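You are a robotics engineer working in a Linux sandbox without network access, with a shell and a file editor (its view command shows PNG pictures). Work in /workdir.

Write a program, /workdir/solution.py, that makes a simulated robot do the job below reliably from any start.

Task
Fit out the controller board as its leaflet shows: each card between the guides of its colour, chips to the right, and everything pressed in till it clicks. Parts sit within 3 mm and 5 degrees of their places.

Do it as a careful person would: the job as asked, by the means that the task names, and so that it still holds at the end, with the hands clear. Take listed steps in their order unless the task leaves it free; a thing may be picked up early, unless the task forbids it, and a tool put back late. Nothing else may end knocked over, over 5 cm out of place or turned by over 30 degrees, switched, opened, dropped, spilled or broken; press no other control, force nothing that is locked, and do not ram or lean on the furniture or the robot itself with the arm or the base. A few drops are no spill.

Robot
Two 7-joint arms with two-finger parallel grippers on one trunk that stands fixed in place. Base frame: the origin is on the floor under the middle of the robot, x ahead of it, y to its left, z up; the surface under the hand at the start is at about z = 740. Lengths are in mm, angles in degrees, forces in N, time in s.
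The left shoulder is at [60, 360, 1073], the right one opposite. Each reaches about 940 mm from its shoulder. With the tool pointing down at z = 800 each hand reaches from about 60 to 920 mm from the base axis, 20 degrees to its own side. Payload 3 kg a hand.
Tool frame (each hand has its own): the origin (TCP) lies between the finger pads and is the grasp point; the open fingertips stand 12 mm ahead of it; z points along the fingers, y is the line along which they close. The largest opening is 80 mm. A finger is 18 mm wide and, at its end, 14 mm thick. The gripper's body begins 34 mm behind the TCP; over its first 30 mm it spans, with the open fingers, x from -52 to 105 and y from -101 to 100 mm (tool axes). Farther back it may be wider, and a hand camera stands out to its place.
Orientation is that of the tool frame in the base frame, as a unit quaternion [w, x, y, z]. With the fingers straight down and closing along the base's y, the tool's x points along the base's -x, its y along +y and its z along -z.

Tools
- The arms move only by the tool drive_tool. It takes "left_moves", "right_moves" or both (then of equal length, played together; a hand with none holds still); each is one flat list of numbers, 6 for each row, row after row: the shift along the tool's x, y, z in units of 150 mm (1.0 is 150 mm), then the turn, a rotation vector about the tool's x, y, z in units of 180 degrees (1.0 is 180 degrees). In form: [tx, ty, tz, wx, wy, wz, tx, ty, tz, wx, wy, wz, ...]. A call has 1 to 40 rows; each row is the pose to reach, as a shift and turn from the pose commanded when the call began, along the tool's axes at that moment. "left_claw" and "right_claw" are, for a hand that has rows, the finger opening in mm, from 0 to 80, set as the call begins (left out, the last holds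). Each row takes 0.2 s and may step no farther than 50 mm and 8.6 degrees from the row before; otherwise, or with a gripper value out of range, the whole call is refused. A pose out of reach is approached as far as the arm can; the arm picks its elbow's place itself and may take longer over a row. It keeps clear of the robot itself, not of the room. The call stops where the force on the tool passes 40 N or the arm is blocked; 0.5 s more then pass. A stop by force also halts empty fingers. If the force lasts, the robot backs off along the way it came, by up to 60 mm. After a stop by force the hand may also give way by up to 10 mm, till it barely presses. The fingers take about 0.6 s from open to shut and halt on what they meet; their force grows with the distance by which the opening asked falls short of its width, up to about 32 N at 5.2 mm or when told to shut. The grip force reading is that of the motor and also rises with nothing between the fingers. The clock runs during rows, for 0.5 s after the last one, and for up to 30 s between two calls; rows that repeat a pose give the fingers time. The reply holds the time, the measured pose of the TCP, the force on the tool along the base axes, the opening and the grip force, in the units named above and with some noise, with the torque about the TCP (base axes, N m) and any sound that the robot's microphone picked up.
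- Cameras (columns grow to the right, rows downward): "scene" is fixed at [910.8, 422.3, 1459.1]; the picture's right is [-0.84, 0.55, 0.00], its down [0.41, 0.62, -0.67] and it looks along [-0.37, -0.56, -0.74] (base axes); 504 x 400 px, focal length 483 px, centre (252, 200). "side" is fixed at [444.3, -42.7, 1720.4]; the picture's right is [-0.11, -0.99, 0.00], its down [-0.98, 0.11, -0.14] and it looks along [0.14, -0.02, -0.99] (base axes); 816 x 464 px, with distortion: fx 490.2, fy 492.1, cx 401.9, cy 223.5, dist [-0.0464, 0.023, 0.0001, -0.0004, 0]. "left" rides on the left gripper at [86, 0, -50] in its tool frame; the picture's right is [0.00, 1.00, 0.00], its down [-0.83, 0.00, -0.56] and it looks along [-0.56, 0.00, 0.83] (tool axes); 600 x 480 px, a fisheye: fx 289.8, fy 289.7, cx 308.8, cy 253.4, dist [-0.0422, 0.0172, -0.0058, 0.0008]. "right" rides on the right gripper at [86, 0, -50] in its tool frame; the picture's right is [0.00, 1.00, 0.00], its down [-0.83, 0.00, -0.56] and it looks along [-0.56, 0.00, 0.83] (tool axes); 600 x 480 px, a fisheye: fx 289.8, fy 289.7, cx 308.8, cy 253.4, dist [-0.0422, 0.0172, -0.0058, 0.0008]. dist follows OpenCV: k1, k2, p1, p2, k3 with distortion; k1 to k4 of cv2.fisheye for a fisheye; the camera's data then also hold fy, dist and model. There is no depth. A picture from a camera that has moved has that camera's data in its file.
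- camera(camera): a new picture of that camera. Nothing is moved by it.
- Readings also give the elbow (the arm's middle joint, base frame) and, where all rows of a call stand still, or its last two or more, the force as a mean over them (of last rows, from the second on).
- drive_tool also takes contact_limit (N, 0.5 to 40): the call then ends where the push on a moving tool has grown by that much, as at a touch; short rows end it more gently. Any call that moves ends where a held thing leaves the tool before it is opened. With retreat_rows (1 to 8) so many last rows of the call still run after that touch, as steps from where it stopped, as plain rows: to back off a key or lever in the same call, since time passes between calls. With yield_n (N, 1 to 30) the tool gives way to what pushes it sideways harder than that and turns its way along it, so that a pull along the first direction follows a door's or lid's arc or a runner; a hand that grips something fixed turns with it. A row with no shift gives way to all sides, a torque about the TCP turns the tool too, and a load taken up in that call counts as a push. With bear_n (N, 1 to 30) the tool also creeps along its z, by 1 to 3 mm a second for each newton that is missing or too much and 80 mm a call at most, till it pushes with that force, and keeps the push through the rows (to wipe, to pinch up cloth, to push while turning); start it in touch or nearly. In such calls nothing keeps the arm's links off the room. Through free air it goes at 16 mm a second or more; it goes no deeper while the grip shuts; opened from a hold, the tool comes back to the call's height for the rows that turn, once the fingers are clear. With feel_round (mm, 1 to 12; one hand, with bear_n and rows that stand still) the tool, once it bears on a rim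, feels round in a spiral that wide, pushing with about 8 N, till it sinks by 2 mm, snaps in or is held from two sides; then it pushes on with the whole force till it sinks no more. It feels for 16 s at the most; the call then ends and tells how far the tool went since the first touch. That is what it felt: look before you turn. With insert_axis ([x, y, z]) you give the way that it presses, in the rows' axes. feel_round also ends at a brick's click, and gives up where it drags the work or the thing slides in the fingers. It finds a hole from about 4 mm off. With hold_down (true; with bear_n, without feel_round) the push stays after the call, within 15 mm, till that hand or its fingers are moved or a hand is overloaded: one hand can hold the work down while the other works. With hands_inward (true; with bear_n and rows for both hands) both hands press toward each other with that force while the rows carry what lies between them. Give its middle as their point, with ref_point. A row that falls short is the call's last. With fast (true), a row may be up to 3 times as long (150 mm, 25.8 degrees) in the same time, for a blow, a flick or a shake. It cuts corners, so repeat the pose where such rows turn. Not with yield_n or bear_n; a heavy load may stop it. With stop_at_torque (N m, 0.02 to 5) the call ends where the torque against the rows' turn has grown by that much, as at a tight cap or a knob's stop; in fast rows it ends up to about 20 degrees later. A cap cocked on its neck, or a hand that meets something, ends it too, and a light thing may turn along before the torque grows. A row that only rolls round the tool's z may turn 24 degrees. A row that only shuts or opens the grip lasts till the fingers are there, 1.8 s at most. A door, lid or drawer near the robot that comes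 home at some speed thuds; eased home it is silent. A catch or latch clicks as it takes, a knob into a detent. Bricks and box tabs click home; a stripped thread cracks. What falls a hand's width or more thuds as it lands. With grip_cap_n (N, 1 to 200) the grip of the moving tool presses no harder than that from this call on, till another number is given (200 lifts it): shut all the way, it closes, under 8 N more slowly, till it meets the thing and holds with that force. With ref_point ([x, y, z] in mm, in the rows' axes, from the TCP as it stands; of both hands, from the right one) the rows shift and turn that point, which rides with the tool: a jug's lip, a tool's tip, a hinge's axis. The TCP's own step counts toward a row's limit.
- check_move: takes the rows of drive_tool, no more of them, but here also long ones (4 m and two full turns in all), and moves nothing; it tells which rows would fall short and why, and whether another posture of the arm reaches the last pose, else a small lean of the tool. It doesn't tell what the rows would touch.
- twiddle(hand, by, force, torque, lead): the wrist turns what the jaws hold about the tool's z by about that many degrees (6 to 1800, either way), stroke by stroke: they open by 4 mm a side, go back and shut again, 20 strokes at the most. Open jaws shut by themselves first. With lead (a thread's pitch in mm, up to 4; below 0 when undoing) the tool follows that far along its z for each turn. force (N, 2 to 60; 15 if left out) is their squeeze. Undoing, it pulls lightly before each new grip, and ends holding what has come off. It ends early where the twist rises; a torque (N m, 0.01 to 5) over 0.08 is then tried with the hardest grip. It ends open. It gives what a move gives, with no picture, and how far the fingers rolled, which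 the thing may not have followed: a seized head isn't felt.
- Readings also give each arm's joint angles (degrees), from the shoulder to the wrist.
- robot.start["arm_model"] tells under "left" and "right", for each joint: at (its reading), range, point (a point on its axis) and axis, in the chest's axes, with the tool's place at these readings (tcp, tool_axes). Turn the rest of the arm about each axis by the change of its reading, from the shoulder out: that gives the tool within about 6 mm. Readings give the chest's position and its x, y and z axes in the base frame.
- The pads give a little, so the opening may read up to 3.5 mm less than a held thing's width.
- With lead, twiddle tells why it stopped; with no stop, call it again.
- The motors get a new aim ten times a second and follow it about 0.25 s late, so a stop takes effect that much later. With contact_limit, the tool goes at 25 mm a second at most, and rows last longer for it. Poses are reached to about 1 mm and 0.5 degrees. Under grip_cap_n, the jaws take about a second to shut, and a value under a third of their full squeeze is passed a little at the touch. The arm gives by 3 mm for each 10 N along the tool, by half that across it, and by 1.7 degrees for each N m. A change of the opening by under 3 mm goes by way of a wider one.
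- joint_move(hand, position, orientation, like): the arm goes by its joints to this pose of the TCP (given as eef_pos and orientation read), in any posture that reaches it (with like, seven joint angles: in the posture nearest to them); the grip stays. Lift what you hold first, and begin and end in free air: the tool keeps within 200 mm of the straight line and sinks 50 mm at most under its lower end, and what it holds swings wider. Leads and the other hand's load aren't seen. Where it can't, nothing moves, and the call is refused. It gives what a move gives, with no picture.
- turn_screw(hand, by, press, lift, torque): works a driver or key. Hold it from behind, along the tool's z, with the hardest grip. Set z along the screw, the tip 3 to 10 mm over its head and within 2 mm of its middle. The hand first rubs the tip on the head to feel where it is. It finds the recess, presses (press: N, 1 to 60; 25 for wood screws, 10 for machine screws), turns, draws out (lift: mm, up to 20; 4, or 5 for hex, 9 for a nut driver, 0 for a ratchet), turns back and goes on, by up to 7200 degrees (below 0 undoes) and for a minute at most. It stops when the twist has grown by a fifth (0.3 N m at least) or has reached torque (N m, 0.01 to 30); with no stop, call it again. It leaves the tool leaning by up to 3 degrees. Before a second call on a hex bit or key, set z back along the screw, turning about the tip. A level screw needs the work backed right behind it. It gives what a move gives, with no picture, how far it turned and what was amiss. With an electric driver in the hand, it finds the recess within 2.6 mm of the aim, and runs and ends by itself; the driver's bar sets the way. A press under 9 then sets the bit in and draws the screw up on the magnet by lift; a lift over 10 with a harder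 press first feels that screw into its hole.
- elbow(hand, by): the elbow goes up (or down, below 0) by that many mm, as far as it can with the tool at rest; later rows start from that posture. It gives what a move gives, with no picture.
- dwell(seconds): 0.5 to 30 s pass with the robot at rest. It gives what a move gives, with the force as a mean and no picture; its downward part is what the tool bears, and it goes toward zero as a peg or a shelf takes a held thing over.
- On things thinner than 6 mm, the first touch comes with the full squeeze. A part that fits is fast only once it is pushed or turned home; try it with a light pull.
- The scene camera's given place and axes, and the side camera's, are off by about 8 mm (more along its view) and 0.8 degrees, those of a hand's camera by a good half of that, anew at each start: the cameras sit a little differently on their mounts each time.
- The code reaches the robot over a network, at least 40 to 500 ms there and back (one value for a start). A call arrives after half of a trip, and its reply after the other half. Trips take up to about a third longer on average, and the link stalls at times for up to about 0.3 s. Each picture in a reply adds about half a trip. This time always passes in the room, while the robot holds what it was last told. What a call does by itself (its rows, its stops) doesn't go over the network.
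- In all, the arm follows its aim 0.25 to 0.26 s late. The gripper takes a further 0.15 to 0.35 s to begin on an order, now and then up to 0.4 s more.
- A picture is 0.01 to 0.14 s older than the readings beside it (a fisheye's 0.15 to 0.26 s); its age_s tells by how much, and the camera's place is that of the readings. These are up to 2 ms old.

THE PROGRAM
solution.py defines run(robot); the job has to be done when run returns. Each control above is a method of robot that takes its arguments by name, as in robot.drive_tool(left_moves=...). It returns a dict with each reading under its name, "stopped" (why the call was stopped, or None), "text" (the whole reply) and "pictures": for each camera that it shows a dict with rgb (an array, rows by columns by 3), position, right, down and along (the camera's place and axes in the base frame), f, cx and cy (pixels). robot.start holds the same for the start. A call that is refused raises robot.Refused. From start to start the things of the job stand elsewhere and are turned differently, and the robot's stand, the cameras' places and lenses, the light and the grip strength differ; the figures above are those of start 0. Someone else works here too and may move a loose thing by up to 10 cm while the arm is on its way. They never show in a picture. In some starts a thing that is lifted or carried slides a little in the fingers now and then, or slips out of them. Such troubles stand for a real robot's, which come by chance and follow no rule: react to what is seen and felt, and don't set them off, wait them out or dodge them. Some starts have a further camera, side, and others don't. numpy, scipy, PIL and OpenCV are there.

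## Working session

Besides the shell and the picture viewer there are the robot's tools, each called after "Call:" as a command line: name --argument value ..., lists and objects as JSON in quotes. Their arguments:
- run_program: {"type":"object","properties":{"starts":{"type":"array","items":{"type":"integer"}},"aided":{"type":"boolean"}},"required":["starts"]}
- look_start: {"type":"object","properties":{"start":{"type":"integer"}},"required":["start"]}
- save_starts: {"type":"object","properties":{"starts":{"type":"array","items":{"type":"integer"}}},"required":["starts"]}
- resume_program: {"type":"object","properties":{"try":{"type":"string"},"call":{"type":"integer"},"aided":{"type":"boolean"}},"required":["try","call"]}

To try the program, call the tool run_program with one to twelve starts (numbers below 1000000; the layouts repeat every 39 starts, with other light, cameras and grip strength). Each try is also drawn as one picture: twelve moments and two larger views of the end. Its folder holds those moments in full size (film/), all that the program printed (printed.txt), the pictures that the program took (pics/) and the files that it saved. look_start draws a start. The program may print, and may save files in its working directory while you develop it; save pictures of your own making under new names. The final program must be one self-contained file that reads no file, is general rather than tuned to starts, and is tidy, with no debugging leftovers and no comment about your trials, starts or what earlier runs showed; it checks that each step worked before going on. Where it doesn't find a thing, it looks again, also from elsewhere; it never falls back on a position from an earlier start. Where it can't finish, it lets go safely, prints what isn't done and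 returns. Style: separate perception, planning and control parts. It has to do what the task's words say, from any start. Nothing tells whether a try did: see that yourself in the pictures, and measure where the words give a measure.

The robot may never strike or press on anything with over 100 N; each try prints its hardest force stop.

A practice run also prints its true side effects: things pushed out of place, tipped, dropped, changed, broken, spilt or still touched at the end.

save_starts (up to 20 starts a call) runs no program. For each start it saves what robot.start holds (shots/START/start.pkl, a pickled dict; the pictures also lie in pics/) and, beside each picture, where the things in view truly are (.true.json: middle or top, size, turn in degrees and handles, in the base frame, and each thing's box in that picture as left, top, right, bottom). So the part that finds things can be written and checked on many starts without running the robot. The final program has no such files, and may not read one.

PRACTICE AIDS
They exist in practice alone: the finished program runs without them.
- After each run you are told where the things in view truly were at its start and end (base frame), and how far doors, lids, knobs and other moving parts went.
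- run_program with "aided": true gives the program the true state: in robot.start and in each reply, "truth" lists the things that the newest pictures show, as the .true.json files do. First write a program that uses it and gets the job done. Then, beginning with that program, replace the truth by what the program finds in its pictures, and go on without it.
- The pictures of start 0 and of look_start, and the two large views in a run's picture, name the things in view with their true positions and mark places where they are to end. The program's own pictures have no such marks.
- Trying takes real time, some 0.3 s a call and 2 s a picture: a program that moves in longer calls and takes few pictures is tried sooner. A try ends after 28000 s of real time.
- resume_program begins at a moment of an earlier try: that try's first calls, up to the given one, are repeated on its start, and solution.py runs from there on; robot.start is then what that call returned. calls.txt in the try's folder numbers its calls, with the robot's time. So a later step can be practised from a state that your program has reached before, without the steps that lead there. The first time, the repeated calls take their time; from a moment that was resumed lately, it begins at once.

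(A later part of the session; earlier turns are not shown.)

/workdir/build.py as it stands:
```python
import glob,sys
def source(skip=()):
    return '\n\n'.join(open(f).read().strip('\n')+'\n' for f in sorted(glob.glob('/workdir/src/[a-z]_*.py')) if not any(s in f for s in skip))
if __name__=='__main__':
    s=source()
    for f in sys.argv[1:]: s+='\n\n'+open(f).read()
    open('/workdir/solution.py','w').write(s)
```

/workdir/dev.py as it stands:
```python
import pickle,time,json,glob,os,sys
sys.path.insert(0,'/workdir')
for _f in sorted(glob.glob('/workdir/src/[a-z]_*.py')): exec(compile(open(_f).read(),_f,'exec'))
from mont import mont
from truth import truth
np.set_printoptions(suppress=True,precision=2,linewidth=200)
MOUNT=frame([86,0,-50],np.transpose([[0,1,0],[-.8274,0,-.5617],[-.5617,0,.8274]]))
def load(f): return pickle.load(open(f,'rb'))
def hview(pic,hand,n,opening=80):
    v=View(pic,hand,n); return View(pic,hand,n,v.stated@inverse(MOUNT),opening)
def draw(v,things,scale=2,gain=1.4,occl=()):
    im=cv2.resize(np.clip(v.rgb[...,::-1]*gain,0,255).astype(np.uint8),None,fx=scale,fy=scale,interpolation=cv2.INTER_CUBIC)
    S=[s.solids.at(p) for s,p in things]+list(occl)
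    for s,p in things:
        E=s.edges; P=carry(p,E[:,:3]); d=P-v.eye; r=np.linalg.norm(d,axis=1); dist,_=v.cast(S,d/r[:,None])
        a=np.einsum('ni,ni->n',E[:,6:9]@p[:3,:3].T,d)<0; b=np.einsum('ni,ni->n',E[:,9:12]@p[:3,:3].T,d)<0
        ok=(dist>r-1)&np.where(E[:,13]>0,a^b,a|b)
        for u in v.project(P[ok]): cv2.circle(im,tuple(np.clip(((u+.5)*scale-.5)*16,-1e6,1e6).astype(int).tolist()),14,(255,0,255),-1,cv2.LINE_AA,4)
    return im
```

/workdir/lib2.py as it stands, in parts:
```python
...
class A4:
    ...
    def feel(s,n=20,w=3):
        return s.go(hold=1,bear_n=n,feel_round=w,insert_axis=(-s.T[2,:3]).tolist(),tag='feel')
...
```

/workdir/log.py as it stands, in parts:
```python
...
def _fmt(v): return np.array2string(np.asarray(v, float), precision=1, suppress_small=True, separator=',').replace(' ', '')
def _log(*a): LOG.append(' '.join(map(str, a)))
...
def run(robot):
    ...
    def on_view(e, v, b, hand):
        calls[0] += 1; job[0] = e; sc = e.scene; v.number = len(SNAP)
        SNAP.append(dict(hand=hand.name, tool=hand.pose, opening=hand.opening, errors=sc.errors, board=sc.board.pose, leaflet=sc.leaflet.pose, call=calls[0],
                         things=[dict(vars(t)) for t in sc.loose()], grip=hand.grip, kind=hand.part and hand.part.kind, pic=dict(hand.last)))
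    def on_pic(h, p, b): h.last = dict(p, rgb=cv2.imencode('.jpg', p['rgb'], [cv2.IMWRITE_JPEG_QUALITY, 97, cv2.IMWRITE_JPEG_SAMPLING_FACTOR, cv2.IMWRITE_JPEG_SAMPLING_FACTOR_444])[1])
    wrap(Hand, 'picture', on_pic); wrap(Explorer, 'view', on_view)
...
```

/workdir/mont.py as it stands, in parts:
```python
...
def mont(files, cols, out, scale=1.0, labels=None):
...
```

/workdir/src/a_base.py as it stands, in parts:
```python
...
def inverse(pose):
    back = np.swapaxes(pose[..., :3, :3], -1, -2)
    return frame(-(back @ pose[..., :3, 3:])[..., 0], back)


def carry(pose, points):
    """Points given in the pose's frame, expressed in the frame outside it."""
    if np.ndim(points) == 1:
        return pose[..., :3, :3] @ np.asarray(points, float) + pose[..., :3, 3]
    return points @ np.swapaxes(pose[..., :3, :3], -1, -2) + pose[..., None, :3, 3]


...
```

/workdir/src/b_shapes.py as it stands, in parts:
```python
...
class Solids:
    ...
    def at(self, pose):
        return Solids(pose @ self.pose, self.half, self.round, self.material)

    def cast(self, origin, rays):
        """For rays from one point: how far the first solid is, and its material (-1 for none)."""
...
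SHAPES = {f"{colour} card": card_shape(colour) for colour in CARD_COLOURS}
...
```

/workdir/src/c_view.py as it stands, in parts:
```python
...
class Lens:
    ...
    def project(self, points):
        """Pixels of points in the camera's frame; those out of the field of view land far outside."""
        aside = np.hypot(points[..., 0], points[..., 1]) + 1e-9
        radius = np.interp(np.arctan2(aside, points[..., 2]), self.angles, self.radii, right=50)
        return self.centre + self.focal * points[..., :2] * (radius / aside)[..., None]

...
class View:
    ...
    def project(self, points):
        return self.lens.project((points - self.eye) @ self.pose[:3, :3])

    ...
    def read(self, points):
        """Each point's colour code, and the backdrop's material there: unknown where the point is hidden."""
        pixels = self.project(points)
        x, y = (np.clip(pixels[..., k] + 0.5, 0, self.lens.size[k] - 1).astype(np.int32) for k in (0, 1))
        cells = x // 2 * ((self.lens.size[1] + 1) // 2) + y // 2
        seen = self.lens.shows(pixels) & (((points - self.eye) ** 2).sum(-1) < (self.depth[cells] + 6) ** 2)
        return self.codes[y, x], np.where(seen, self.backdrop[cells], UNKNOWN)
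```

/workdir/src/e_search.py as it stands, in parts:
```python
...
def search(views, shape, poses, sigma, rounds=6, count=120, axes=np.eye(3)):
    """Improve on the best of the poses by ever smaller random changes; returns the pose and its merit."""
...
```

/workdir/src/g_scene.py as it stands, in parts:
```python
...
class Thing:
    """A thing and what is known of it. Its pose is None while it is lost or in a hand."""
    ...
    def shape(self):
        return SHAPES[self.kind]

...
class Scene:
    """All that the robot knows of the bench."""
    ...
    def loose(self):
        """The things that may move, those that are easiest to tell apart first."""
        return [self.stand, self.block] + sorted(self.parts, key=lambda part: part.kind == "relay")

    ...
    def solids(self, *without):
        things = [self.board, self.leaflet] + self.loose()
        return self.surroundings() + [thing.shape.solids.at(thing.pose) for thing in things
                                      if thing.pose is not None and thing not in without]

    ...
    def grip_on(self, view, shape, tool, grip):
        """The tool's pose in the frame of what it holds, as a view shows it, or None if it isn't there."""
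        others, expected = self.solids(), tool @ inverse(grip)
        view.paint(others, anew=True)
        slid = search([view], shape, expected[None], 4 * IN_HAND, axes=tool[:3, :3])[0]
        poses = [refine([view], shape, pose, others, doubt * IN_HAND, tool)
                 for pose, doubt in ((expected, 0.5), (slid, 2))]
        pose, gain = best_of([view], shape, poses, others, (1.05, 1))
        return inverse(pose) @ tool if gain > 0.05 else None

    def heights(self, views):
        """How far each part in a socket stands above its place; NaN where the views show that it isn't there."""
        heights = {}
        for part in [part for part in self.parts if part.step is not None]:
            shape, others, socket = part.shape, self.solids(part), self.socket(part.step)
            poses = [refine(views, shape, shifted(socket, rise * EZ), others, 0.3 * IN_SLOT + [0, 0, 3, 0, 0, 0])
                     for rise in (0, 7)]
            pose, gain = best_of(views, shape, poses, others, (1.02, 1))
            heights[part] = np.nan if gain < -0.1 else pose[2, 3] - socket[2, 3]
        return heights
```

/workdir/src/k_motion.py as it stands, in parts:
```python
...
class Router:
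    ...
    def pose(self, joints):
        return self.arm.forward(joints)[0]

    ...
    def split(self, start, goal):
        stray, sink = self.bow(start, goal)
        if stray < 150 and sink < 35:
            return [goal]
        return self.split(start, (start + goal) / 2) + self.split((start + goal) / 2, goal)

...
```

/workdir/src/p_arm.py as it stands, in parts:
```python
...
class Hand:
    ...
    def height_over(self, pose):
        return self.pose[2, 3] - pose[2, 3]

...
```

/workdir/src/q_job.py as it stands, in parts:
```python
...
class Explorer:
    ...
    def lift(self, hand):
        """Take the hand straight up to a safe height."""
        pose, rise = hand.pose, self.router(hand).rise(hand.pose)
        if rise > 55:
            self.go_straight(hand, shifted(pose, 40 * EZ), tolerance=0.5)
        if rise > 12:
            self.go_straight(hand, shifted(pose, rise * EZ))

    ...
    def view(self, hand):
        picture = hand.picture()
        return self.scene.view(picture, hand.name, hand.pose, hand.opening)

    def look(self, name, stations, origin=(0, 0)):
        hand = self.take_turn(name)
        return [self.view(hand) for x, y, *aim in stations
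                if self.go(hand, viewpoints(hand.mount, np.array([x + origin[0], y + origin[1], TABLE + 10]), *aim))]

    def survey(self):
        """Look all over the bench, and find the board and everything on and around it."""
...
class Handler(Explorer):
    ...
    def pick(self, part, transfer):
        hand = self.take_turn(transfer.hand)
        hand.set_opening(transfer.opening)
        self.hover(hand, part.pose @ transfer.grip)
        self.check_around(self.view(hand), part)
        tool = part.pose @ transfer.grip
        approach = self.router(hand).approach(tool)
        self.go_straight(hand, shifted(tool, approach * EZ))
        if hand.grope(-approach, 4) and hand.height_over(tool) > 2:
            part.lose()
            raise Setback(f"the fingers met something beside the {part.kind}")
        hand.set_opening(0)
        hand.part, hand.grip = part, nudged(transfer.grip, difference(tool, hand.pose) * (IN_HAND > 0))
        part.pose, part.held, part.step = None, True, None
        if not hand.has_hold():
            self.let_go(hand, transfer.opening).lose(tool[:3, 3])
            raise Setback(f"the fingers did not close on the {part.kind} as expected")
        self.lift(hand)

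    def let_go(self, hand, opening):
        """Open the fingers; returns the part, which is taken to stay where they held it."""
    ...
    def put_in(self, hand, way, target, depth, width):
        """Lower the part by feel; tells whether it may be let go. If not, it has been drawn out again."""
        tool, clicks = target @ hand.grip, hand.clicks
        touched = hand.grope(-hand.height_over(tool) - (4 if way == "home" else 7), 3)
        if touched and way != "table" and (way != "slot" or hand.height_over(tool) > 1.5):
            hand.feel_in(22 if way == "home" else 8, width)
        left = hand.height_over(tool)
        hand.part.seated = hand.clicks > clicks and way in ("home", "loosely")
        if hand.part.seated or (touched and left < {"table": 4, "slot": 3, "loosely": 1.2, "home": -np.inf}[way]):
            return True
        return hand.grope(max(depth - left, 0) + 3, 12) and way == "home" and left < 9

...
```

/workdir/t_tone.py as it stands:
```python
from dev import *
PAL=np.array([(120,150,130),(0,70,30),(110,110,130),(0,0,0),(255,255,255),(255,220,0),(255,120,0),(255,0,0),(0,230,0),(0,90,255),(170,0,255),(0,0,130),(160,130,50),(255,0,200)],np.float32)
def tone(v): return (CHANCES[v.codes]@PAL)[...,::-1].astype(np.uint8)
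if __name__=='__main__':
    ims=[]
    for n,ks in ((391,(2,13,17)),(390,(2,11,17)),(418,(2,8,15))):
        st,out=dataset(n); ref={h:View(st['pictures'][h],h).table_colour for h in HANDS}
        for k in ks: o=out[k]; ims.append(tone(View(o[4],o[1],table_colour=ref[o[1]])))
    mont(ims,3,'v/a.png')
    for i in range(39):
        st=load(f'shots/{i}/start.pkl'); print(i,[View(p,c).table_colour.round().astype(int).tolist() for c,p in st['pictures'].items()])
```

View /workdir/runs/014_start0/film.png

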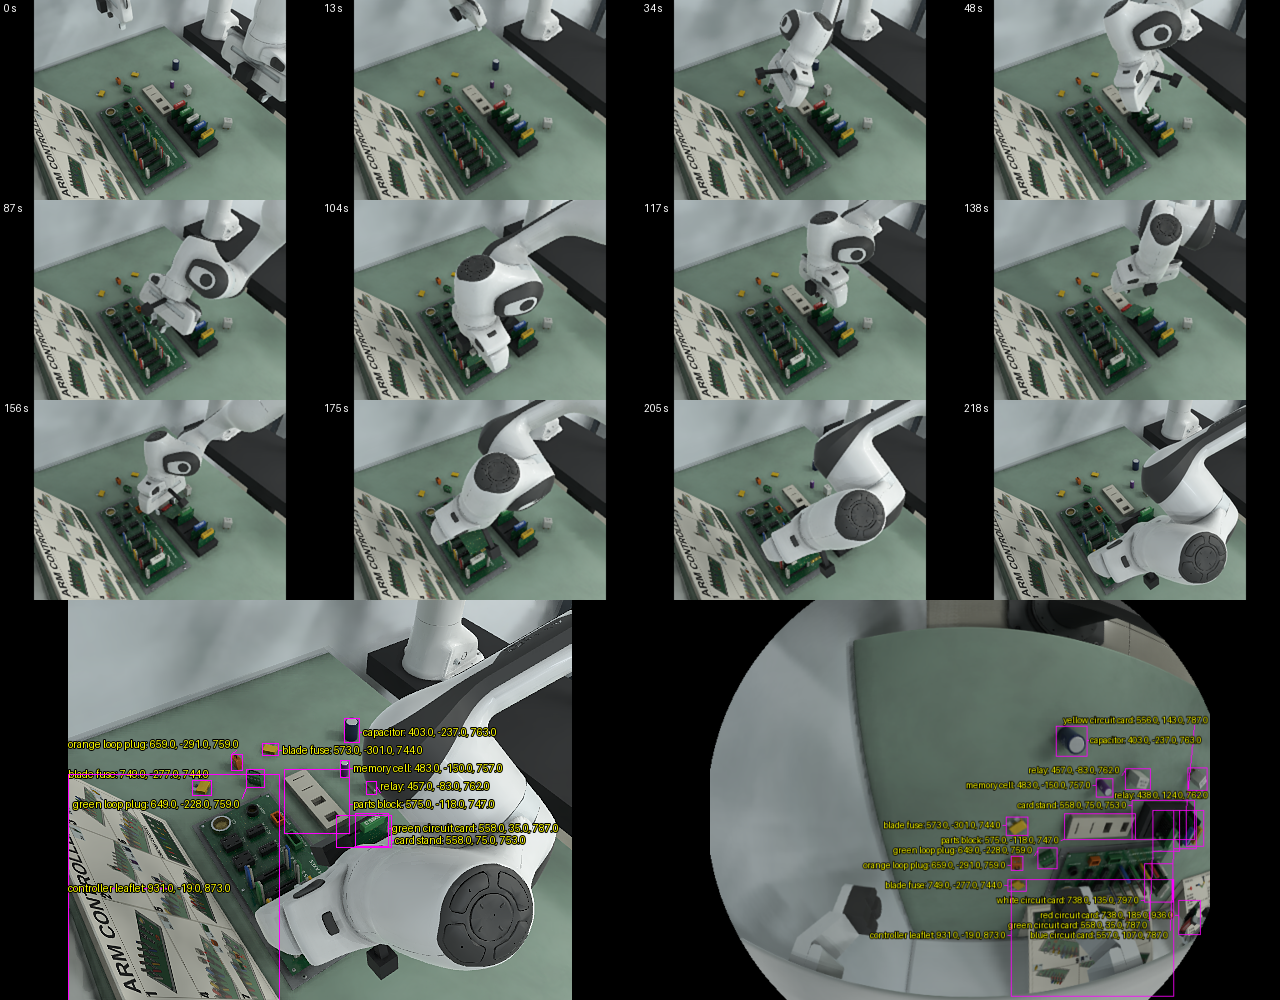

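```bash
cd /workdir && cat > snap.py <<'E'
from data import *
_cache={}
def snap(run,n):
    """run like '014_start0'"""
    if run not in _cache: _cache[run]=load(f'/workdir/runs/{run}/snap.pkl')
    colours,S=_cache[run]; s=S[n]; sc=Scene.__new__(Scene); sc.errors,sc.table_colours=s['errors'],colours
    sc.board,sc.leaflet=Thing('board',s['board']),Thing('leaflet',s['leaflet'])
    T=[Thing(**t) for t in s['things']]; sc.stand,sc.block,sc.parts=T[0],T[1],T[2:]
    pic=dict(s['pic'],rgb=cv2.imdecode(s['pic']['rgb'],1)); v=sc.view(pic,s['hand'],s['tool'],s['opening'])
    return sc,v,s
def overlay(v,things,box=None,scale=1.0,occl=(),gain=1.0):
    x0,y0,x1,y1=box or (0,0,600,480)
    im=cv2.resize(np.clip(v.rgb[y0:y1,x0:x1,::-1]*130*gain,0,255).astype(np.uint8),None,fx=scale,fy=scale,interpolation=cv2.INTER_CUBIC)
    for (s,p,col) in things:
        E=s.edges; P=carry(p,E[:,:3]); d=P-v.eye; r=np.linalg.norm(d,axis=1); dist,_=v.cast([s.solids.at(p)]+list(occl),d/r[:,None])
        a=np.einsum('ni,ni->n',E[:,6:9]@p[:3,:3].T,d)<0; b=np.einsum('ni,ni->n',E[:,9:12]@p[:3,:3].T,d)<0
        for q in v.project(P[(dist>r-1)&np.where(E[:,13]>0,a^b,a|b)]): cv2.circle(im,tuple(np.clip(((q-[x0,y0]+.5)*scale-.5)*16,-1e6,1e6).astype(int).tolist()),15,col,-1,cv2.LINE_AA,4)
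    return im
MAG,YEL,CYA=(255,0,255),(0,255,255),(255,255,0)
if __name__=='__main__':
    ims=[]; lab=[]
    for a in sys.argv[1:]:
        run,ns=a.split(':')
        for n in map(int,ns.split(',')):
            sc,v,s=snap(run,n); lab.append(n)
            if s['kind']:
                sh=SHAPES[s['kind']]; g=sc.grip_on(v,sh,s['tool'],s['grip'])
                th=[(sh,s['tool']@inverse(s['grip']),YEL)]+([(sh,s['tool']@inverse(g),MAG)] if g is not None else [])
                ims.append(overlay(v,th,(160,120,460,480),1.0))
            else: ims.append(overlay(v,[(t.shape,t.pose,MAG) for t in sc.loose() if t.pose is not None],occl=sc.solids()))
    mont(ims,4 if ims[0].shape[1]<400 else 2,'v/a.png',labels=lab)
E
python snap.py 014_start0:15,16,23,24,25,26 014_start434:19,21,22,26,27,29
```

```text
(no output)
```

View /workdir/v/a.png

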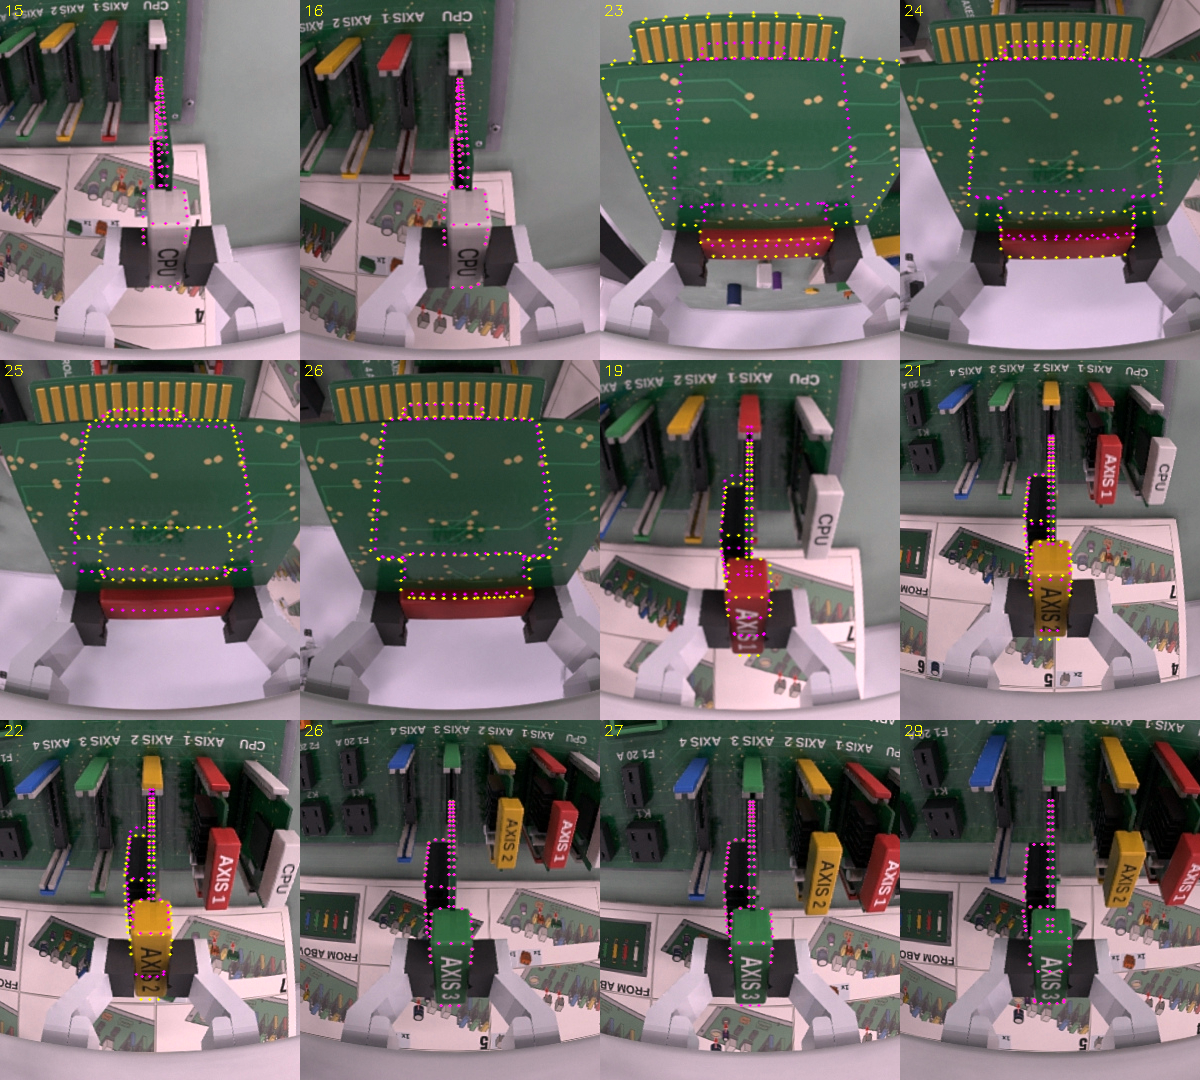

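```bash
cd /workdir && python - <<'E'
def sub(f,a,b,n=1):
    s=open(f).read(); assert a in s,(f,a); open(f,'w').write(s.replace(a,b,n))
sub('src/q_job.py','''        if touched and way != "table" and (way != "slot" or hand.height_over(tool) > 1.5):
''','''        if touched and hand.clicks == clicks and way != "table" and (way != "slot" or hand.height_over(tool) > 1.5):
''')
sub('src/q_job.py','''        self.lift(hand)

    def let_go''','''        self.view(hand)
        self.lift(hand)

    def let_go''')
s=open('src/g_scene.py').read()
a=s.index('        others, expected = self.solids(), tool @ inverse(grip)'); b=s.index('    def heights')
s=s[:a]+'        return grip\n\n'+s[b:]
open('src/g_scene.py','w').write(s)
sub('log.py',"""grip=hand.grip, kind=hand.part and hand.part.kind, pic=dict(hand.last)))
""","""grip=hand.grip, kind=hand.part and hand.part.kind, pic=dict(hand.last), truth=last[0]))
        if hand.part and last[0]:
            P = hand.pose @ inverse(hand.grip); c = carry(P, (hand.part.shape.corners.min(0) + hand.part.shape.corners.max(0)) / 2)
            t = min(last[0], key=lambda t: np.linalg.norm(t['centre'] - c))
            _log(f"    v{v.number} TRUE {_fmt((t['centre'] - c) @ hand.pose[:3, :3])} tilt {t['tilt']} vs {np.degrees(np.arccos(min(1, P[2, 2]))):.0f}")
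    last, camera = [None], robot.camera
    def my_camera(**k):
        r = camera(**k); last[0] = r.get('truth'); return r
    robot.camera = my_camera
""")
E
python build.py log.py && python -c "import solution"
```

```text
(no output)
```

Call:
run_program --starts '[0,434,436,437,444,456]' --aided true

```text
start 0: the program ran to its end; ended at 772 s after 489 calls; force stops 0; side effects: none; picture: runs/015_start0/film.png
truly, at the start (base frame, mm): white circuit card middle [558.0, 73.0, 787.0], turned -89.0 degrees; red circuit card middle [560.0, -1.0, 787.0], turned -89.0 degrees; yellow circuit card middle [556.0, 143.0, 787.0], turned -89.0 degrees; green circuit card middle [559.0, 35.0, 787.0], turned -89.0 degrees; blue circuit card middle [557.0, 107.0, 787.0], turned -89.0 degrees; relay middle [457.0, -83.0, 762.0], turned -4.0 degrees; blade fuse middle [749.0, -277.0, 744.0], turned 133.0 degrees; relay middle [438.0, 124.0, 762.0], turned 49.0 degrees; blade fuse middle [573.0, -301.0, 744.0], turned 40.0 degrees; green loop plug middle [649.0, -228.0, 759.0], turned -56.0 degrees; orange loop plug middle [659.0, -291.0, 759.0], turned -84.0 degrees; capacitor middle [403.0, -237.0, 763.0], turned 34.0 degrees; memory cell middle [483.0, -150.0, 757.0], turned 23.0 degrees; card stand middle [558.0, 75.0, 753.0], turned -89.0 degrees; parts block middle [575.0, -118.0, 747.0], turned -90.0 degrees
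truly, at the end (base frame, mm): white circuit card middle [738.0, 135.0, 797.0], turned -90.0 degrees; red circuit card middle [738.0, 97.0, 797.0], turned -90.0 degrees; yellow circuit card middle [738.0, 61.0, 797.0], turned -90.0 degrees; green circuit card middle [738.0, 25.0, 797.0], turned -90.0 degrees; blue circuit card middle [738.0, -11.0, 797.0], turned -90.0 degrees; relay middle [763.0, -104.0, 777.0], turned -90.0 degrees; blade fuse middle [714.0, -105.0, 770.0], turned 90.0 degrees; relay middle [763.0, -58.0, 777.0], turned 90.0 degrees; blade fuse middle [714.0, -58.0, 770.0], turned 90.0 degrees; green loop plug middle [665.0, -50.0, 774.0], turned -90.0 degrees; orange loop plug middle [665.0, -107.0, 774.0], turned 90.0 degrees; capacitor middle [760.0, -154.0, 777.0], turned -114.0 degrees; memory cell middle [695.0, -153.0, 770.0], turned -161.0 degrees; force sensor middle [585.0, 525.0, 752.0], turned -90.0 degrees; stop button middle [665.0, 520.0, 752.0], turned -90.0 degrees; parts block middle [570.0, -114.0, 747.0], turned -90.0 degrees
Trying again, as the right arm was stopped on its way.
Trying again, as something is no longer where it was.
All parts have clicked home.
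cpu 148 sim 772 calls 489

start 434: the program ran to its end; ended at 746 s after 458 calls; force stops 0; side effects: none; picture: runs/015_start434/film.png
truly, at the start (base frame, mm): white circuit card middle [575.0, 63.0, 787.0], turned -90.0 degrees; red circuit card middle [575.0, -10.0, 787.0], turned -90.0 degrees; yellow circuit card middle [575.0, 134.0, 787.0], turned -90.0 degrees; green circuit card middle [575.0, 26.0, 787.0], turned -90.0 degrees; blue circuit card middle [575.0, 98.0, 787.0], turned -90.0 degrees; relay middle [637.0, 275.0, 762.0], turned -71.0 degrees; blade fuse middle [667.0, -249.0, 747.0], turned 91.0 degrees; relay middle [466.0, -281.0, 762.0], turned -49.0 degrees; blade fuse middle [500.0, -183.0, 744.0], turned -85.0 degrees; green loop plug middle [635.0, -432.0, 759.0], turned 134.0 degrees; orange loop plug middle [455.0, -87.0, 759.0], turned 54.0 degrees; capacitor middle [787.0, -311.0, 763.0], turned 142.0 degrees; memory cell middle [589.0, -404.0, 757.0], turned 79.0 degrees; card stand middle [575.0, 65.0, 753.0], turned -90.0 degrees; parts block middle [575.0, -168.0, 747.0], turned -90.0 degrees
truly, at the end (base frame, mm): white circuit card middle [738.0, 85.0, 797.0], turned -90.0 degrees; red circuit card middle [738.0, 47.0, 797.0], turned -90.0 degrees; yellow circuit card middle [738.0, 11.0, 797.0], turned -90.0 degrees; green circuit card middle [738.0, -25.0, 797.0], turned -90.0 degrees; blue circuit card middle [738.0, -61.0, 797.0], turned -90.0 degrees; relay middle [763.0, -155.0, 777.0], turned -90.0 degrees; blade fuse middle [714.0, -155.0, 770.0], turned 90.0 degrees; relay middle [763.0, -107.0, 777.0], turned -90.0 degrees; blade fuse middle [714.0, -108.0, 770.0], turned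 -90.0 degrees; green loop plug middle [665.0, -100.0, 774.0], turned 90.0 degrees; orange loop plug middle [665.0, -158.0, 774.0], turned -90.0 degrees; capacitor middle [760.0, -203.0, 776.0], turned -84.0 degrees; memory cell middle [695.0, -203.0, 770.0], turned 9.0 degrees; force sensor middle [585.0, 475.0, 752.0], turned -90.0 degrees; stop button middle [665.0, 470.0, 752.0], turned -90.0 degrees; parts block middle [576.0, -166.0, 747.0], turned -90.0 degrees
All parts have clicked home.
cpu 145 sim 746 calls 458

start 436: the program ran to its end; ended at 745 s after 423 calls; force stops 0; side effects: none; picture: runs/015_start436/film.png
truly, at the start (base frame, mm): white circuit card middle [563.0, 169.0, 787.0], turned -106.0 degrees; red circuit card middle [542.0, 98.0, 787.0], turned -106.0 degrees; yellow circuit card middle [582.0, 237.0, 787.0], turned -106.0 degrees; green circuit card middle [552.0, 133.0, 787.0], turned -106.0 degrees; blue circuit card middle [572.0, 202.0, 787.0], turned -106.0 degrees; relay middle [468.0, -127.0, 762.0], turned 73.0 degrees; blade fuse middle [462.0, 21.0, 744.0], turned 112.0 degrees; relay middle [809.0, -304.0, 762.0], turned 140.0 degrees; blade fuse middle [744.0, -210.0, 746.0], turned 90.0 degrees; green loop plug middle [723.0, -265.0, 759.0], turned 90.0 degrees; orange loop plug middle [649.0, -333.0, 759.0], turned 75.0 degrees; capacitor middle [586.0, -247.0, 763.0], turned -33.0 degrees; memory cell middle [688.0, -247.0, 757.0], turned 165.0 degrees; card stand middle [563.0, 171.0, 753.0], turned -106.0 degrees; parts block middle [575.0, -119.0, 747.0], turned -90.0 degrees
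truly, at the end (base frame, mm): white circuit card middle [738.0, 134.0, 797.0], turned -90.0 degrees; red circuit card middle [738.0, 97.0, 797.0], turned -90.0 degrees; yellow circuit card middle [738.0, 61.0, 797.0], turned -90.0 degrees; green circuit card middle [738.0, 25.0, 797.0], turned -90.0 degrees; blue circuit card middle [738.0, -11.0, 797.0], turned -90.0 degrees; relay middle [763.0, -105.0, 777.0], turned 90.0 degrees; blade fuse middle [714.0, -58.0, 770.0], turned -90.0 degrees; relay middle [763.0, -58.0, 777.0], turned -90.0 degrees; blade fuse middle [714.0, -105.0, 770.0], turned 90.0 degrees; green loop plug middle [665.0, -50.0, 774.0], turned -90.0 degrees; orange loop plug middle [665.0, -108.0, 774.0], turned -90.0 degrees; capacitor middle [760.0, -153.0, 776.0], turned 16.0 degrees; memory cell middle [695.0, -153.0, 770.0], turned 44.0 degrees; force sensor middle [585.0, 525.0, 752.0], turned -90.0 degrees; stop button middle [665.0, 520.0, 752.0], turned -90.0 degrees; card stand middle [562.0, 171.0, 753.0], turned -105.0 degrees
All parts have clicked home.
cpu 121 sim 744 calls 423

start 437: the program ran to its end; ended at 616 s after 411 calls; force stops 0; side effects: none; picture: runs/015_start437/film.png
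truly, at the start (base frame, mm): white circuit card middle [576.0, 80.0, 787.0], turned -83.0 degrees; red circuit card middle [585.0, 6.0, 787.0], turned -83.0 degrees; yellow circuit card middle [568.0, 149.0, 787.0], turned -83.0 degrees; green circuit card middle [581.0, 42.0, 787.0], turned -83.0 degrees; blue circuit card middle [572.0, 114.0, 787.0], turned -83.0 degrees; relay middle [843.0, -318.0, 762.0], turned 172.0 degrees; blade fuse middle [840.0, -233.0, 758.0], turned 127.0 degrees; relay middle [659.0, -296.0, 762.0], turned -177.0 degrees; blade fuse middle [561.0, -98.0, 744.0], turned 144.0 degrees; green loop plug middle [460.0, -154.0, 759.0], turned 84.0 degrees; orange loop plug middle [500.0, -96.0, 759.0], turned -115.0 degrees; capacitor middle [780.0, -302.0, 763.0], turned 141.0 degrees; memory cell middle [595.0, -298.0, 757.0], turned -64.0 degrees; parts block middle [625.0, -168.0, 747.0], turned -90.0 degrees; card stand middle [576.0, 81.0, 753.0], turned -83.0 degrees
truly, at the end (base frame, mm): white circuit card middle [788.0, 85.0, 797.0], turned -90.0 degrees; red circuit card middle [788.0, 47.0, 797.0], turned -90.0 degrees; yellow circuit card middle [788.0, 11.0, 797.0], turned -90.0 degrees; green circuit card middle [788.0, -25.0, 797.0], turned -90.0 degrees; blue circuit card middle [788.0, -61.0, 797.0], turned -90.0 degrees; relay middle [813.0, -155.0, 777.0], turned -90.0 degrees; blade fuse middle [764.0, -108.0, 770.0], turned 90.0 degrees; relay middle [813.0, -108.0, 777.0], turned 90.0 degrees; blade fuse middle [764.0, -155.0, 770.0], turned -90.0 degrees; green loop plug middle [715.0, -100.0, 774.0], turned -90.0 degrees; orange loop plug middle [715.0, -158.0, 774.0], turned 90.0 degrees; capacitor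 middle [810.0, -203.0, 776.0], turned -57.0 degrees; memory cell middle [745.0, -203.0, 770.0], turned 86.0 degrees; force sensor middle [635.0, 475.0, 752.0], turned -90.0 degrees; stop button middle [715.0, 470.0, 752.0], turned -90.0 degrees; parts block middle [624.0, -168.0, 747.0], turned -90.0 degrees
Trying again, as the right arm refused a move: it found no way there; nothing moved.
Trying again, as the right arm refused a move: it found no way there; nothing moved.
All parts have clicked home.
cpu 127 sim 616 calls 409

start 444: the program ran to its end; ended at 907 s after 525 calls; force stops 0; side effects: none; picture: runs/015_start444/film.png
truly, at the start (base frame, mm): white circuit card middle [625.0, 63.0, 787.0], turned -90.0 degrees; red circuit card middle [625.0, -10.0, 787.0], turned -90.0 degrees; yellow circuit card middle [625.0, 134.0, 787.0], turned -90.0 degrees; green circuit card middle [625.0, 26.0, 787.0], turned -90.0 degrees; blue circuit card middle [625.0, 98.0, 787.0], turned -90.0 degrees; relay middle [839.0, -274.0, 750.0], turned 95.0 degrees; blade fuse middle [599.0, -66.0, 744.0], turned 68.0 degrees; relay middle [526.0, -99.0, 762.0], turned -99.0 degrees; blade fuse middle [659.0, -290.0, 744.0], turned 117.0 degrees; green loop plug middle [551.0, -426.0, 759.0], turned 93.0 degrees; orange loop plug middle [719.0, -404.0, 759.0], turned 150.0 degrees; capacitor middle [806.0, -316.0, 763.0], turned 132.0 degrees; memory cell middle [647.0, -359.0, 757.0], turned 48.0 degrees; parts block middle [625.0, -168.0, 747.0], turned -90.0 degrees; card stand middle [625.0, 65.0, 753.0], turned -90.0 degrees
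truly, at the end (base frame, mm): white circuit card middle [788.0, 85.0, 797.0], turned -90.0 degrees; red circuit card middle [788.0, 47.0, 797.0], turned -90.0 degrees; yellow circuit card middle [788.0, 11.0, 797.0], turned -90.0 degrees; green circuit card middle [788.0, -25.0, 797.0], turned -90.0 degrees; blue circuit card middle [788.0, -61.0, 797.0], turned -90.0 degrees; relay middle [813.0, -155.0, 777.0], turned -90.0 degrees; blade fuse middle [764.0, -155.0, 770.0], turned -90.0 degrees; relay middle [813.0, -107.0, 777.0], turned 90.0 degrees; blade fuse middle [764.0, -108.0, 770.0], turned 90.0 degrees; green loop plug middle [715.0, -99.0, 774.0], turned 90.0 degrees; orange loop plug middle [715.0, -157.0, 774.0], turned 90.0 degrees; capacitor middle [809.0, -203.0, 777.0], turned -113.0 degrees; memory cell middle [745.0, -203.0, 770.0], turned 34.0 degrees; force sensor middle [635.0, 475.0, 752.0], turned -90.0 degrees; stop button middle [715.0, 470.0, 752.0], turned -90.0 degrees; parts block middle [625.0, -168.0, 747.0], turned -90.0 degrees
Trying again, as something is no longer where it was.
Trying again, as something is no longer where it was.
All parts have clicked home.
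cpu 163 sim 907 calls 525

start 456: the program ran to its end; ended at 968 s after 632 calls; force stops 0; side effects: none; picture: runs/015_start456/film.png
truly, at the start (base frame, mm): white circuit card middle [605.0, 90.0, 787.0], turned -90.0 degrees; red circuit card middle [605.0, 16.0, 787.0], turned -90.0 degrees; yellow circuit card middle [606.0, 160.0, 787.0], turned -90.0 degrees; green circuit card middle [605.0, 52.0, 787.0], turned -90.0 degrees; blue circuit card middle [606.0, 124.0, 787.0], turned -90.0 degrees; relay middle [578.0, -201.0, 762.0], turned 77.0 degrees; blade fuse middle [704.0, -244.0, 744.0], turned 87.0 degrees; relay middle [699.0, 32.0, 762.0], turned 86.0 degrees; blade fuse middle [843.0, -255.0, 744.0], turned -73.0 degrees; green loop plug middle [772.0, -225.0, 759.0], turned 61.0 degrees; orange loop plug middle [860.0, -318.0, 759.0], turned 153.0 degrees; capacitor middle [938.0, -310.0, 763.0], turned 17.0 degrees; memory cell middle [598.0, -50.0, 757.0], turned -24.0 degrees; card stand middle [605.0, 92.0, 753.0], turned -90.0 degrees; parts block middle [675.0, -118.0, 747.0], turned -90.0 degrees
truly, at the end (base frame, mm): white circuit card middle [838.0, 135.0, 797.0], turned -90.0 degrees; red circuit card middle [838.0, 97.0, 797.0], turned -90.0 degrees; yellow circuit card middle [838.0, 61.0, 797.0], turned -90.0 degrees; green circuit card middle [838.0, 25.0, 797.0], turned -90.0 degrees; blue circuit card middle [838.0, -11.0, 797.0], turned -90.0 degrees; relay middle [864.0, -57.0, 778.0], turned -90.0 degrees; blade fuse middle [814.0, -58.0, 770.0], turned 90.0 degrees; relay middle [863.0, -105.0, 778.0], turned 90.0 degrees; blade fuse middle [546.0, -147.0, 744.0], turned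 50.0 degrees; green loop plug middle [772.0, -225.0, 759.0], turned 61.0 degrees; orange loop plug middle [860.0, -318.0, 759.0], turned 153.0 degrees; capacitor middle [860.0, -153.0, 776.0], turned 45.0 degrees; memory cell middle [795.0, -153.0, 770.0], turned -120.0 degrees; force sensor middle [685.0, 525.0, 752.0], turned -90.0 degrees
Trying again, as the right arm refused a move: it found no way there; nothing moved.
Trying again, as the fuse did not go in.
Trying again, as the fuse did not go in.
Trying again, as the fuse did not go in.
Trying again, as the fuse did not go in.
Trying again, as the fuse did not go in.
Trying again, as the fuse did not go in.
Trying again, as the fuse did not go in.
Trying again, as the fuse did not go in.
Trying again, as the fuse did not go in.
Trying again, as the fuse did not go in.
Trying again, as the fuse did not go in.
Trying again, as the fuse did not go in.
Trying again, as the fuse did not go in.
Trying again, as the right arm was stopped on its way.
Trying again, as the left arm refused a move: it found no way there; nothing moved.
Trying again, as the left arm refused a move: it found no way there; nothing moved.
Giving up, as too many tries failed.
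Not done: fuse, orange plug, green plug.
cpu 172 sim 968 calls 629
```

```bash
cd /workdir && cat > brief.py <<'E'
import sys,re,glob
for run in sys.argv[1:]:
  for d in sorted(glob.glob(f'runs/{run}*')):
    L=open(d+'/log.txt').read().split('\n'); print('==',d); ctx=''; n=0
    for l in L:
        if l.startswith(('PICK','PRESS')): ctx=l; 
        if l.startswith('  PLACE'): ctx=ctx.split(' => ')[0]+' => '+l.strip()[6:]
        m=re.search(r'TRUE (\S+) tilt (\d+) vs (\d+)',l); bad=False
        if m:
            v=eval(m.group(1)); bad=max(map(abs,v))>1.7 or abs(int(m.group(2))-int(m.group(3)))>2
        m=re.search(r'inhand \[(\S+)\]',l)
        if m: v=eval(m.group(1)); bad=max(map(abs,v))>1.5
        m=re.search(r'feel(\d+).*first touch: (\[.*?\])',l)
        if m: v=eval(m.group(2)); bad=(m.group(1)=='22' and 'snap' not in l) or max(abs(v[0]),abs(v[1]))>2.5
        if bad or l.startswith(('!!','ASIDE','HEIGHTS','Trace')) or 'LOST' in l or (l.startswith('SEEK') and 'v0-' not in l) or ' joint ' in l or 'thud' in l:
            n+=1
            if n>int(__import__('os').environ.get('N',22)): continue
            if ctx and not l.startswith('HEIGHTS'): print(' ',ctx); ctx=''
            print('   ',l.strip()[:170])
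E
python brief.py 015
```

```text
== runs/015_start0
  PICK #149 relay [437.5,124.6,767.5] right w28 open42 tilt5 cost4.9 => #160 home tool[763.1,-57.,797.2] tilt5 rel42
    v36 TRUE [-0.1,0.1,2.7] tilt 0 vs 0
    v37 TRUE [-0.7,-0.2,3.1] tilt 0 vs 0
    #169 262s r feel22/3 [762.2,-60.9,802.8] F[0.1,1.5,-1.6] w26.8 first touch: [-1.0, -3.4, -4.1] it sank and bears again, or is held from two sides
  PICK #203 memory cell [482.6,-149.8,757.] right w17 open31 tilt5 cost4.4
    #215 328s r joint [484.3,-150.2,830.] F[-2.,0.4,2.1] w0.0 the held thing left the tool; the commanded pose i
    !! #215 the right arm was stopped on its way
    SEEK v45-48 [('memory cell', '[482.2,-145.6,757.] up1.00')] lost []
  PICK #300 fuse [390.,50.,744.5] right w29 open43 tilt50 cost22.0 => #312 slot tool[574.9,-157.3,772.9] tilt40 rel43
    v63 TRUE [-0.5,0.1,2.] tilt 3 vs 0
    v64 TRUE [1.4,0.4,4.1] tilt 1 vs 0
    v65 TRUE [1.7,-0.5,3.7] tilt 1 vs 0
    v66 TRUE [-0.2,0.2,4.] tilt 2 vs 0
    #334 539s r feel8/6 [569.6,-155.6,775.4] F[0.3,-6.,9.3] w27.8 first touch: [-6.1, 1.8, -0.4]
  PICK #338 fuse [575.5,-146.6,765.] left w9 open23 tilt35 cost9.1
    v67 LOST ['fuse']
    !! #343 something is no longer where it was
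    SEEK v68-71 [('fuse', '[569.5,-142.9,765.] up1.00')] lost []
    HEIGHTS v93 [-0.4,-0.4,0.2,-0.1,0.,0.,-0.,0.7,1.5,0.1,0.3,-0.2,0.1]
== runs/015_start434
  PICK #262 fuse [500.1,-187.7,744.5] right w29 open43 tilt30 cost19.3 => #276 slot tool[575.,-242.9,770.6] tilt60 rel43
    v57 TRUE [-2.,0.,0.9] tilt 2 vs 0
    #287 497s r feel8/3 [576.3,-240.,772.8] F[-3.5,3.3,7.4] w28.1 first touch: [1.5, 2.7, -0.1]
  PICK #318 fuse [666.5,-243.8,747.1] right w29 open43 tilt14 cost25.8 => #330 table tool[404.5,45.5,755.] tilt15 rel43
    v64 TRUE [-1.6,-0.2,3.3] tilt 92 vs 90
    v65 TRUE [-0.9,0.8,2.7] tilt 92 vs 90
    v66 TRUE [-1.3,0.4,3.7] tilt 92 vs 90
    v67 TRUE [-1.5,-0.1,3.1] tilt 92 vs 90
    HEIGHTS v84 [-0.1,-0.5,-0.3,-0.6,-0.4,-0.1,-0.7,0.3,0.,-0.2,-0.1,-0.7,-0.5]
== runs/015_start436
  PICK #291 fuse [748.5,-207.2,744.5] right w30 open34 tilt10 cost36.2 => #303 table tool[409.3,-93.7,754.3] tilt10 rel44
    v61 TRUE [0.4,-0.,-1.9] tilt 88 vs 90
    HEIGHTS v78 [-0.3,-0.5,-0.1,-0.2,-0.1,-0.1,0.1,0.8,0.8,0.1,-0.1,0.8,0.8]
== runs/015_start437
  PICK #235 fuse [838.7,-232.,762.5] right w29 open43 tilt17 cost13.0 => #246 loosely tool[763.5,-103.5,798.6] tilt5 rel35
    !! #246 the right arm refused a move: it found no way there; nothing moved
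   => #246 loosely tool[763.5,-103.5,798.6] tilt5 rel35
    !! #246 the right arm refused a move: it found no way there; nothing moved
    HEIGHTS v78 [-0.5,-0.9,-0.4,-0.5,-0.5,-0.3,-0.6,0.4,0.2,-0.1,0.1,0.2,0.4]
== runs/015_start444
  PICK #66 red card [624.7,-10.,821.4] left w13 open22 tilt6 cost7.9 => #77 home tool[787.4,49.8,839.5] tilt5 rel19
    v20 LOST ['yellow card']
    !! #80 something is no longer where it was
    SEEK v21-24 [('yellow card', None)] lost ['yellow card']
    SEEK v25-35 [('yellow card', '[624.2,134.,821.4] up1.00')] lost []
  PICK #243 relay [449.9,60.,750.5] right w28 open42 tilt45 cost9.8
    v58 LOST ['relay']
    !! #248 something is no longer where it was
    SEEK v59-62 [('relay', '[448.9,65.8,750.5] up0.00')] lost []
    HEIGHTS v107 [0.2,0.1,0.3,0.6,0.6,0.7,0.6,1.2,1.4,0.4,0.5,0.2,0.5]
== runs/015_start456
  PICK #219 capacitor [937.4,-310.4,763.] right w30 open44 tilt30 cost7.0 => #232 home tool[857.,-156.8,795.] tilt30 rel44
    !! #232 the right arm refused a move: it found no way there; nothing moved
  PICK #313 fuse [843.4,-259.5,744.5] right w29 open43 tilt0 cost29.0 => #326 table tool[689.2,-339.,752.9] tilt0 rel43
    v64 TRUE [0.2,0.2,4.3] tilt 89 vs 90
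    v65 TRUE [0.9,-0.2,4.5] tilt 89 vs 90
    v66 TRUE [0.4,-0.,4.3] tilt 89 vs 90
    v67 TRUE [0.5,-0.1,3.9] tilt 89 vs 90
    !! #346 the fuse did not go in
   => #348 table tool[519.9,-119.3,752.9] tilt0 rel43
    v68 TRUE [0.8,-0.4,6.9] tilt 89 vs 90
    v69 TRUE [0.5,-0.2,6.4] tilt 89 vs 90
    v70 TRUE [0.2,-0.1,5.8] tilt 90 vs 90
    v71 TRUE [1.1,-0.1,6.6] tilt 90 vs 90
    !! #367 the fuse did not go in
   => #370 table tool[519.2,-119.,752.9] tilt0 rel43
    v72 TRUE [0.7,-0.5,6.6] tilt 90 vs 90
    v73 TRUE [0.5,0.2,6.3] tilt 90 vs 90
    v74 TRUE [1.,0.2,6.] tilt 90 vs 90
    v75 TRUE [0.3,0.2,5.9] tilt 90 vs 90
    !! #392 the fuse did not go in
   => #395 table tool[519.9,-120.7,752.9] tilt0 rel43
    v76 TRUE [0.7,-0.2,6.2] tilt 90 vs 90
    v77 TRUE [1.,-0.1,6.2] tilt 90 vs 90
    v78 TRUE [1.,-0.2,5.5] tilt 90 vs 90
    v79 TRUE [0.7,0.4,5.6] tilt 90 vs 90
    !! #415 the fuse did not go in
   => #417 table tool[520.2,-120.,752.9] tilt0 rel43
    v80 TRUE [0.9,-0.,5.8] tilt 90 vs 90
```

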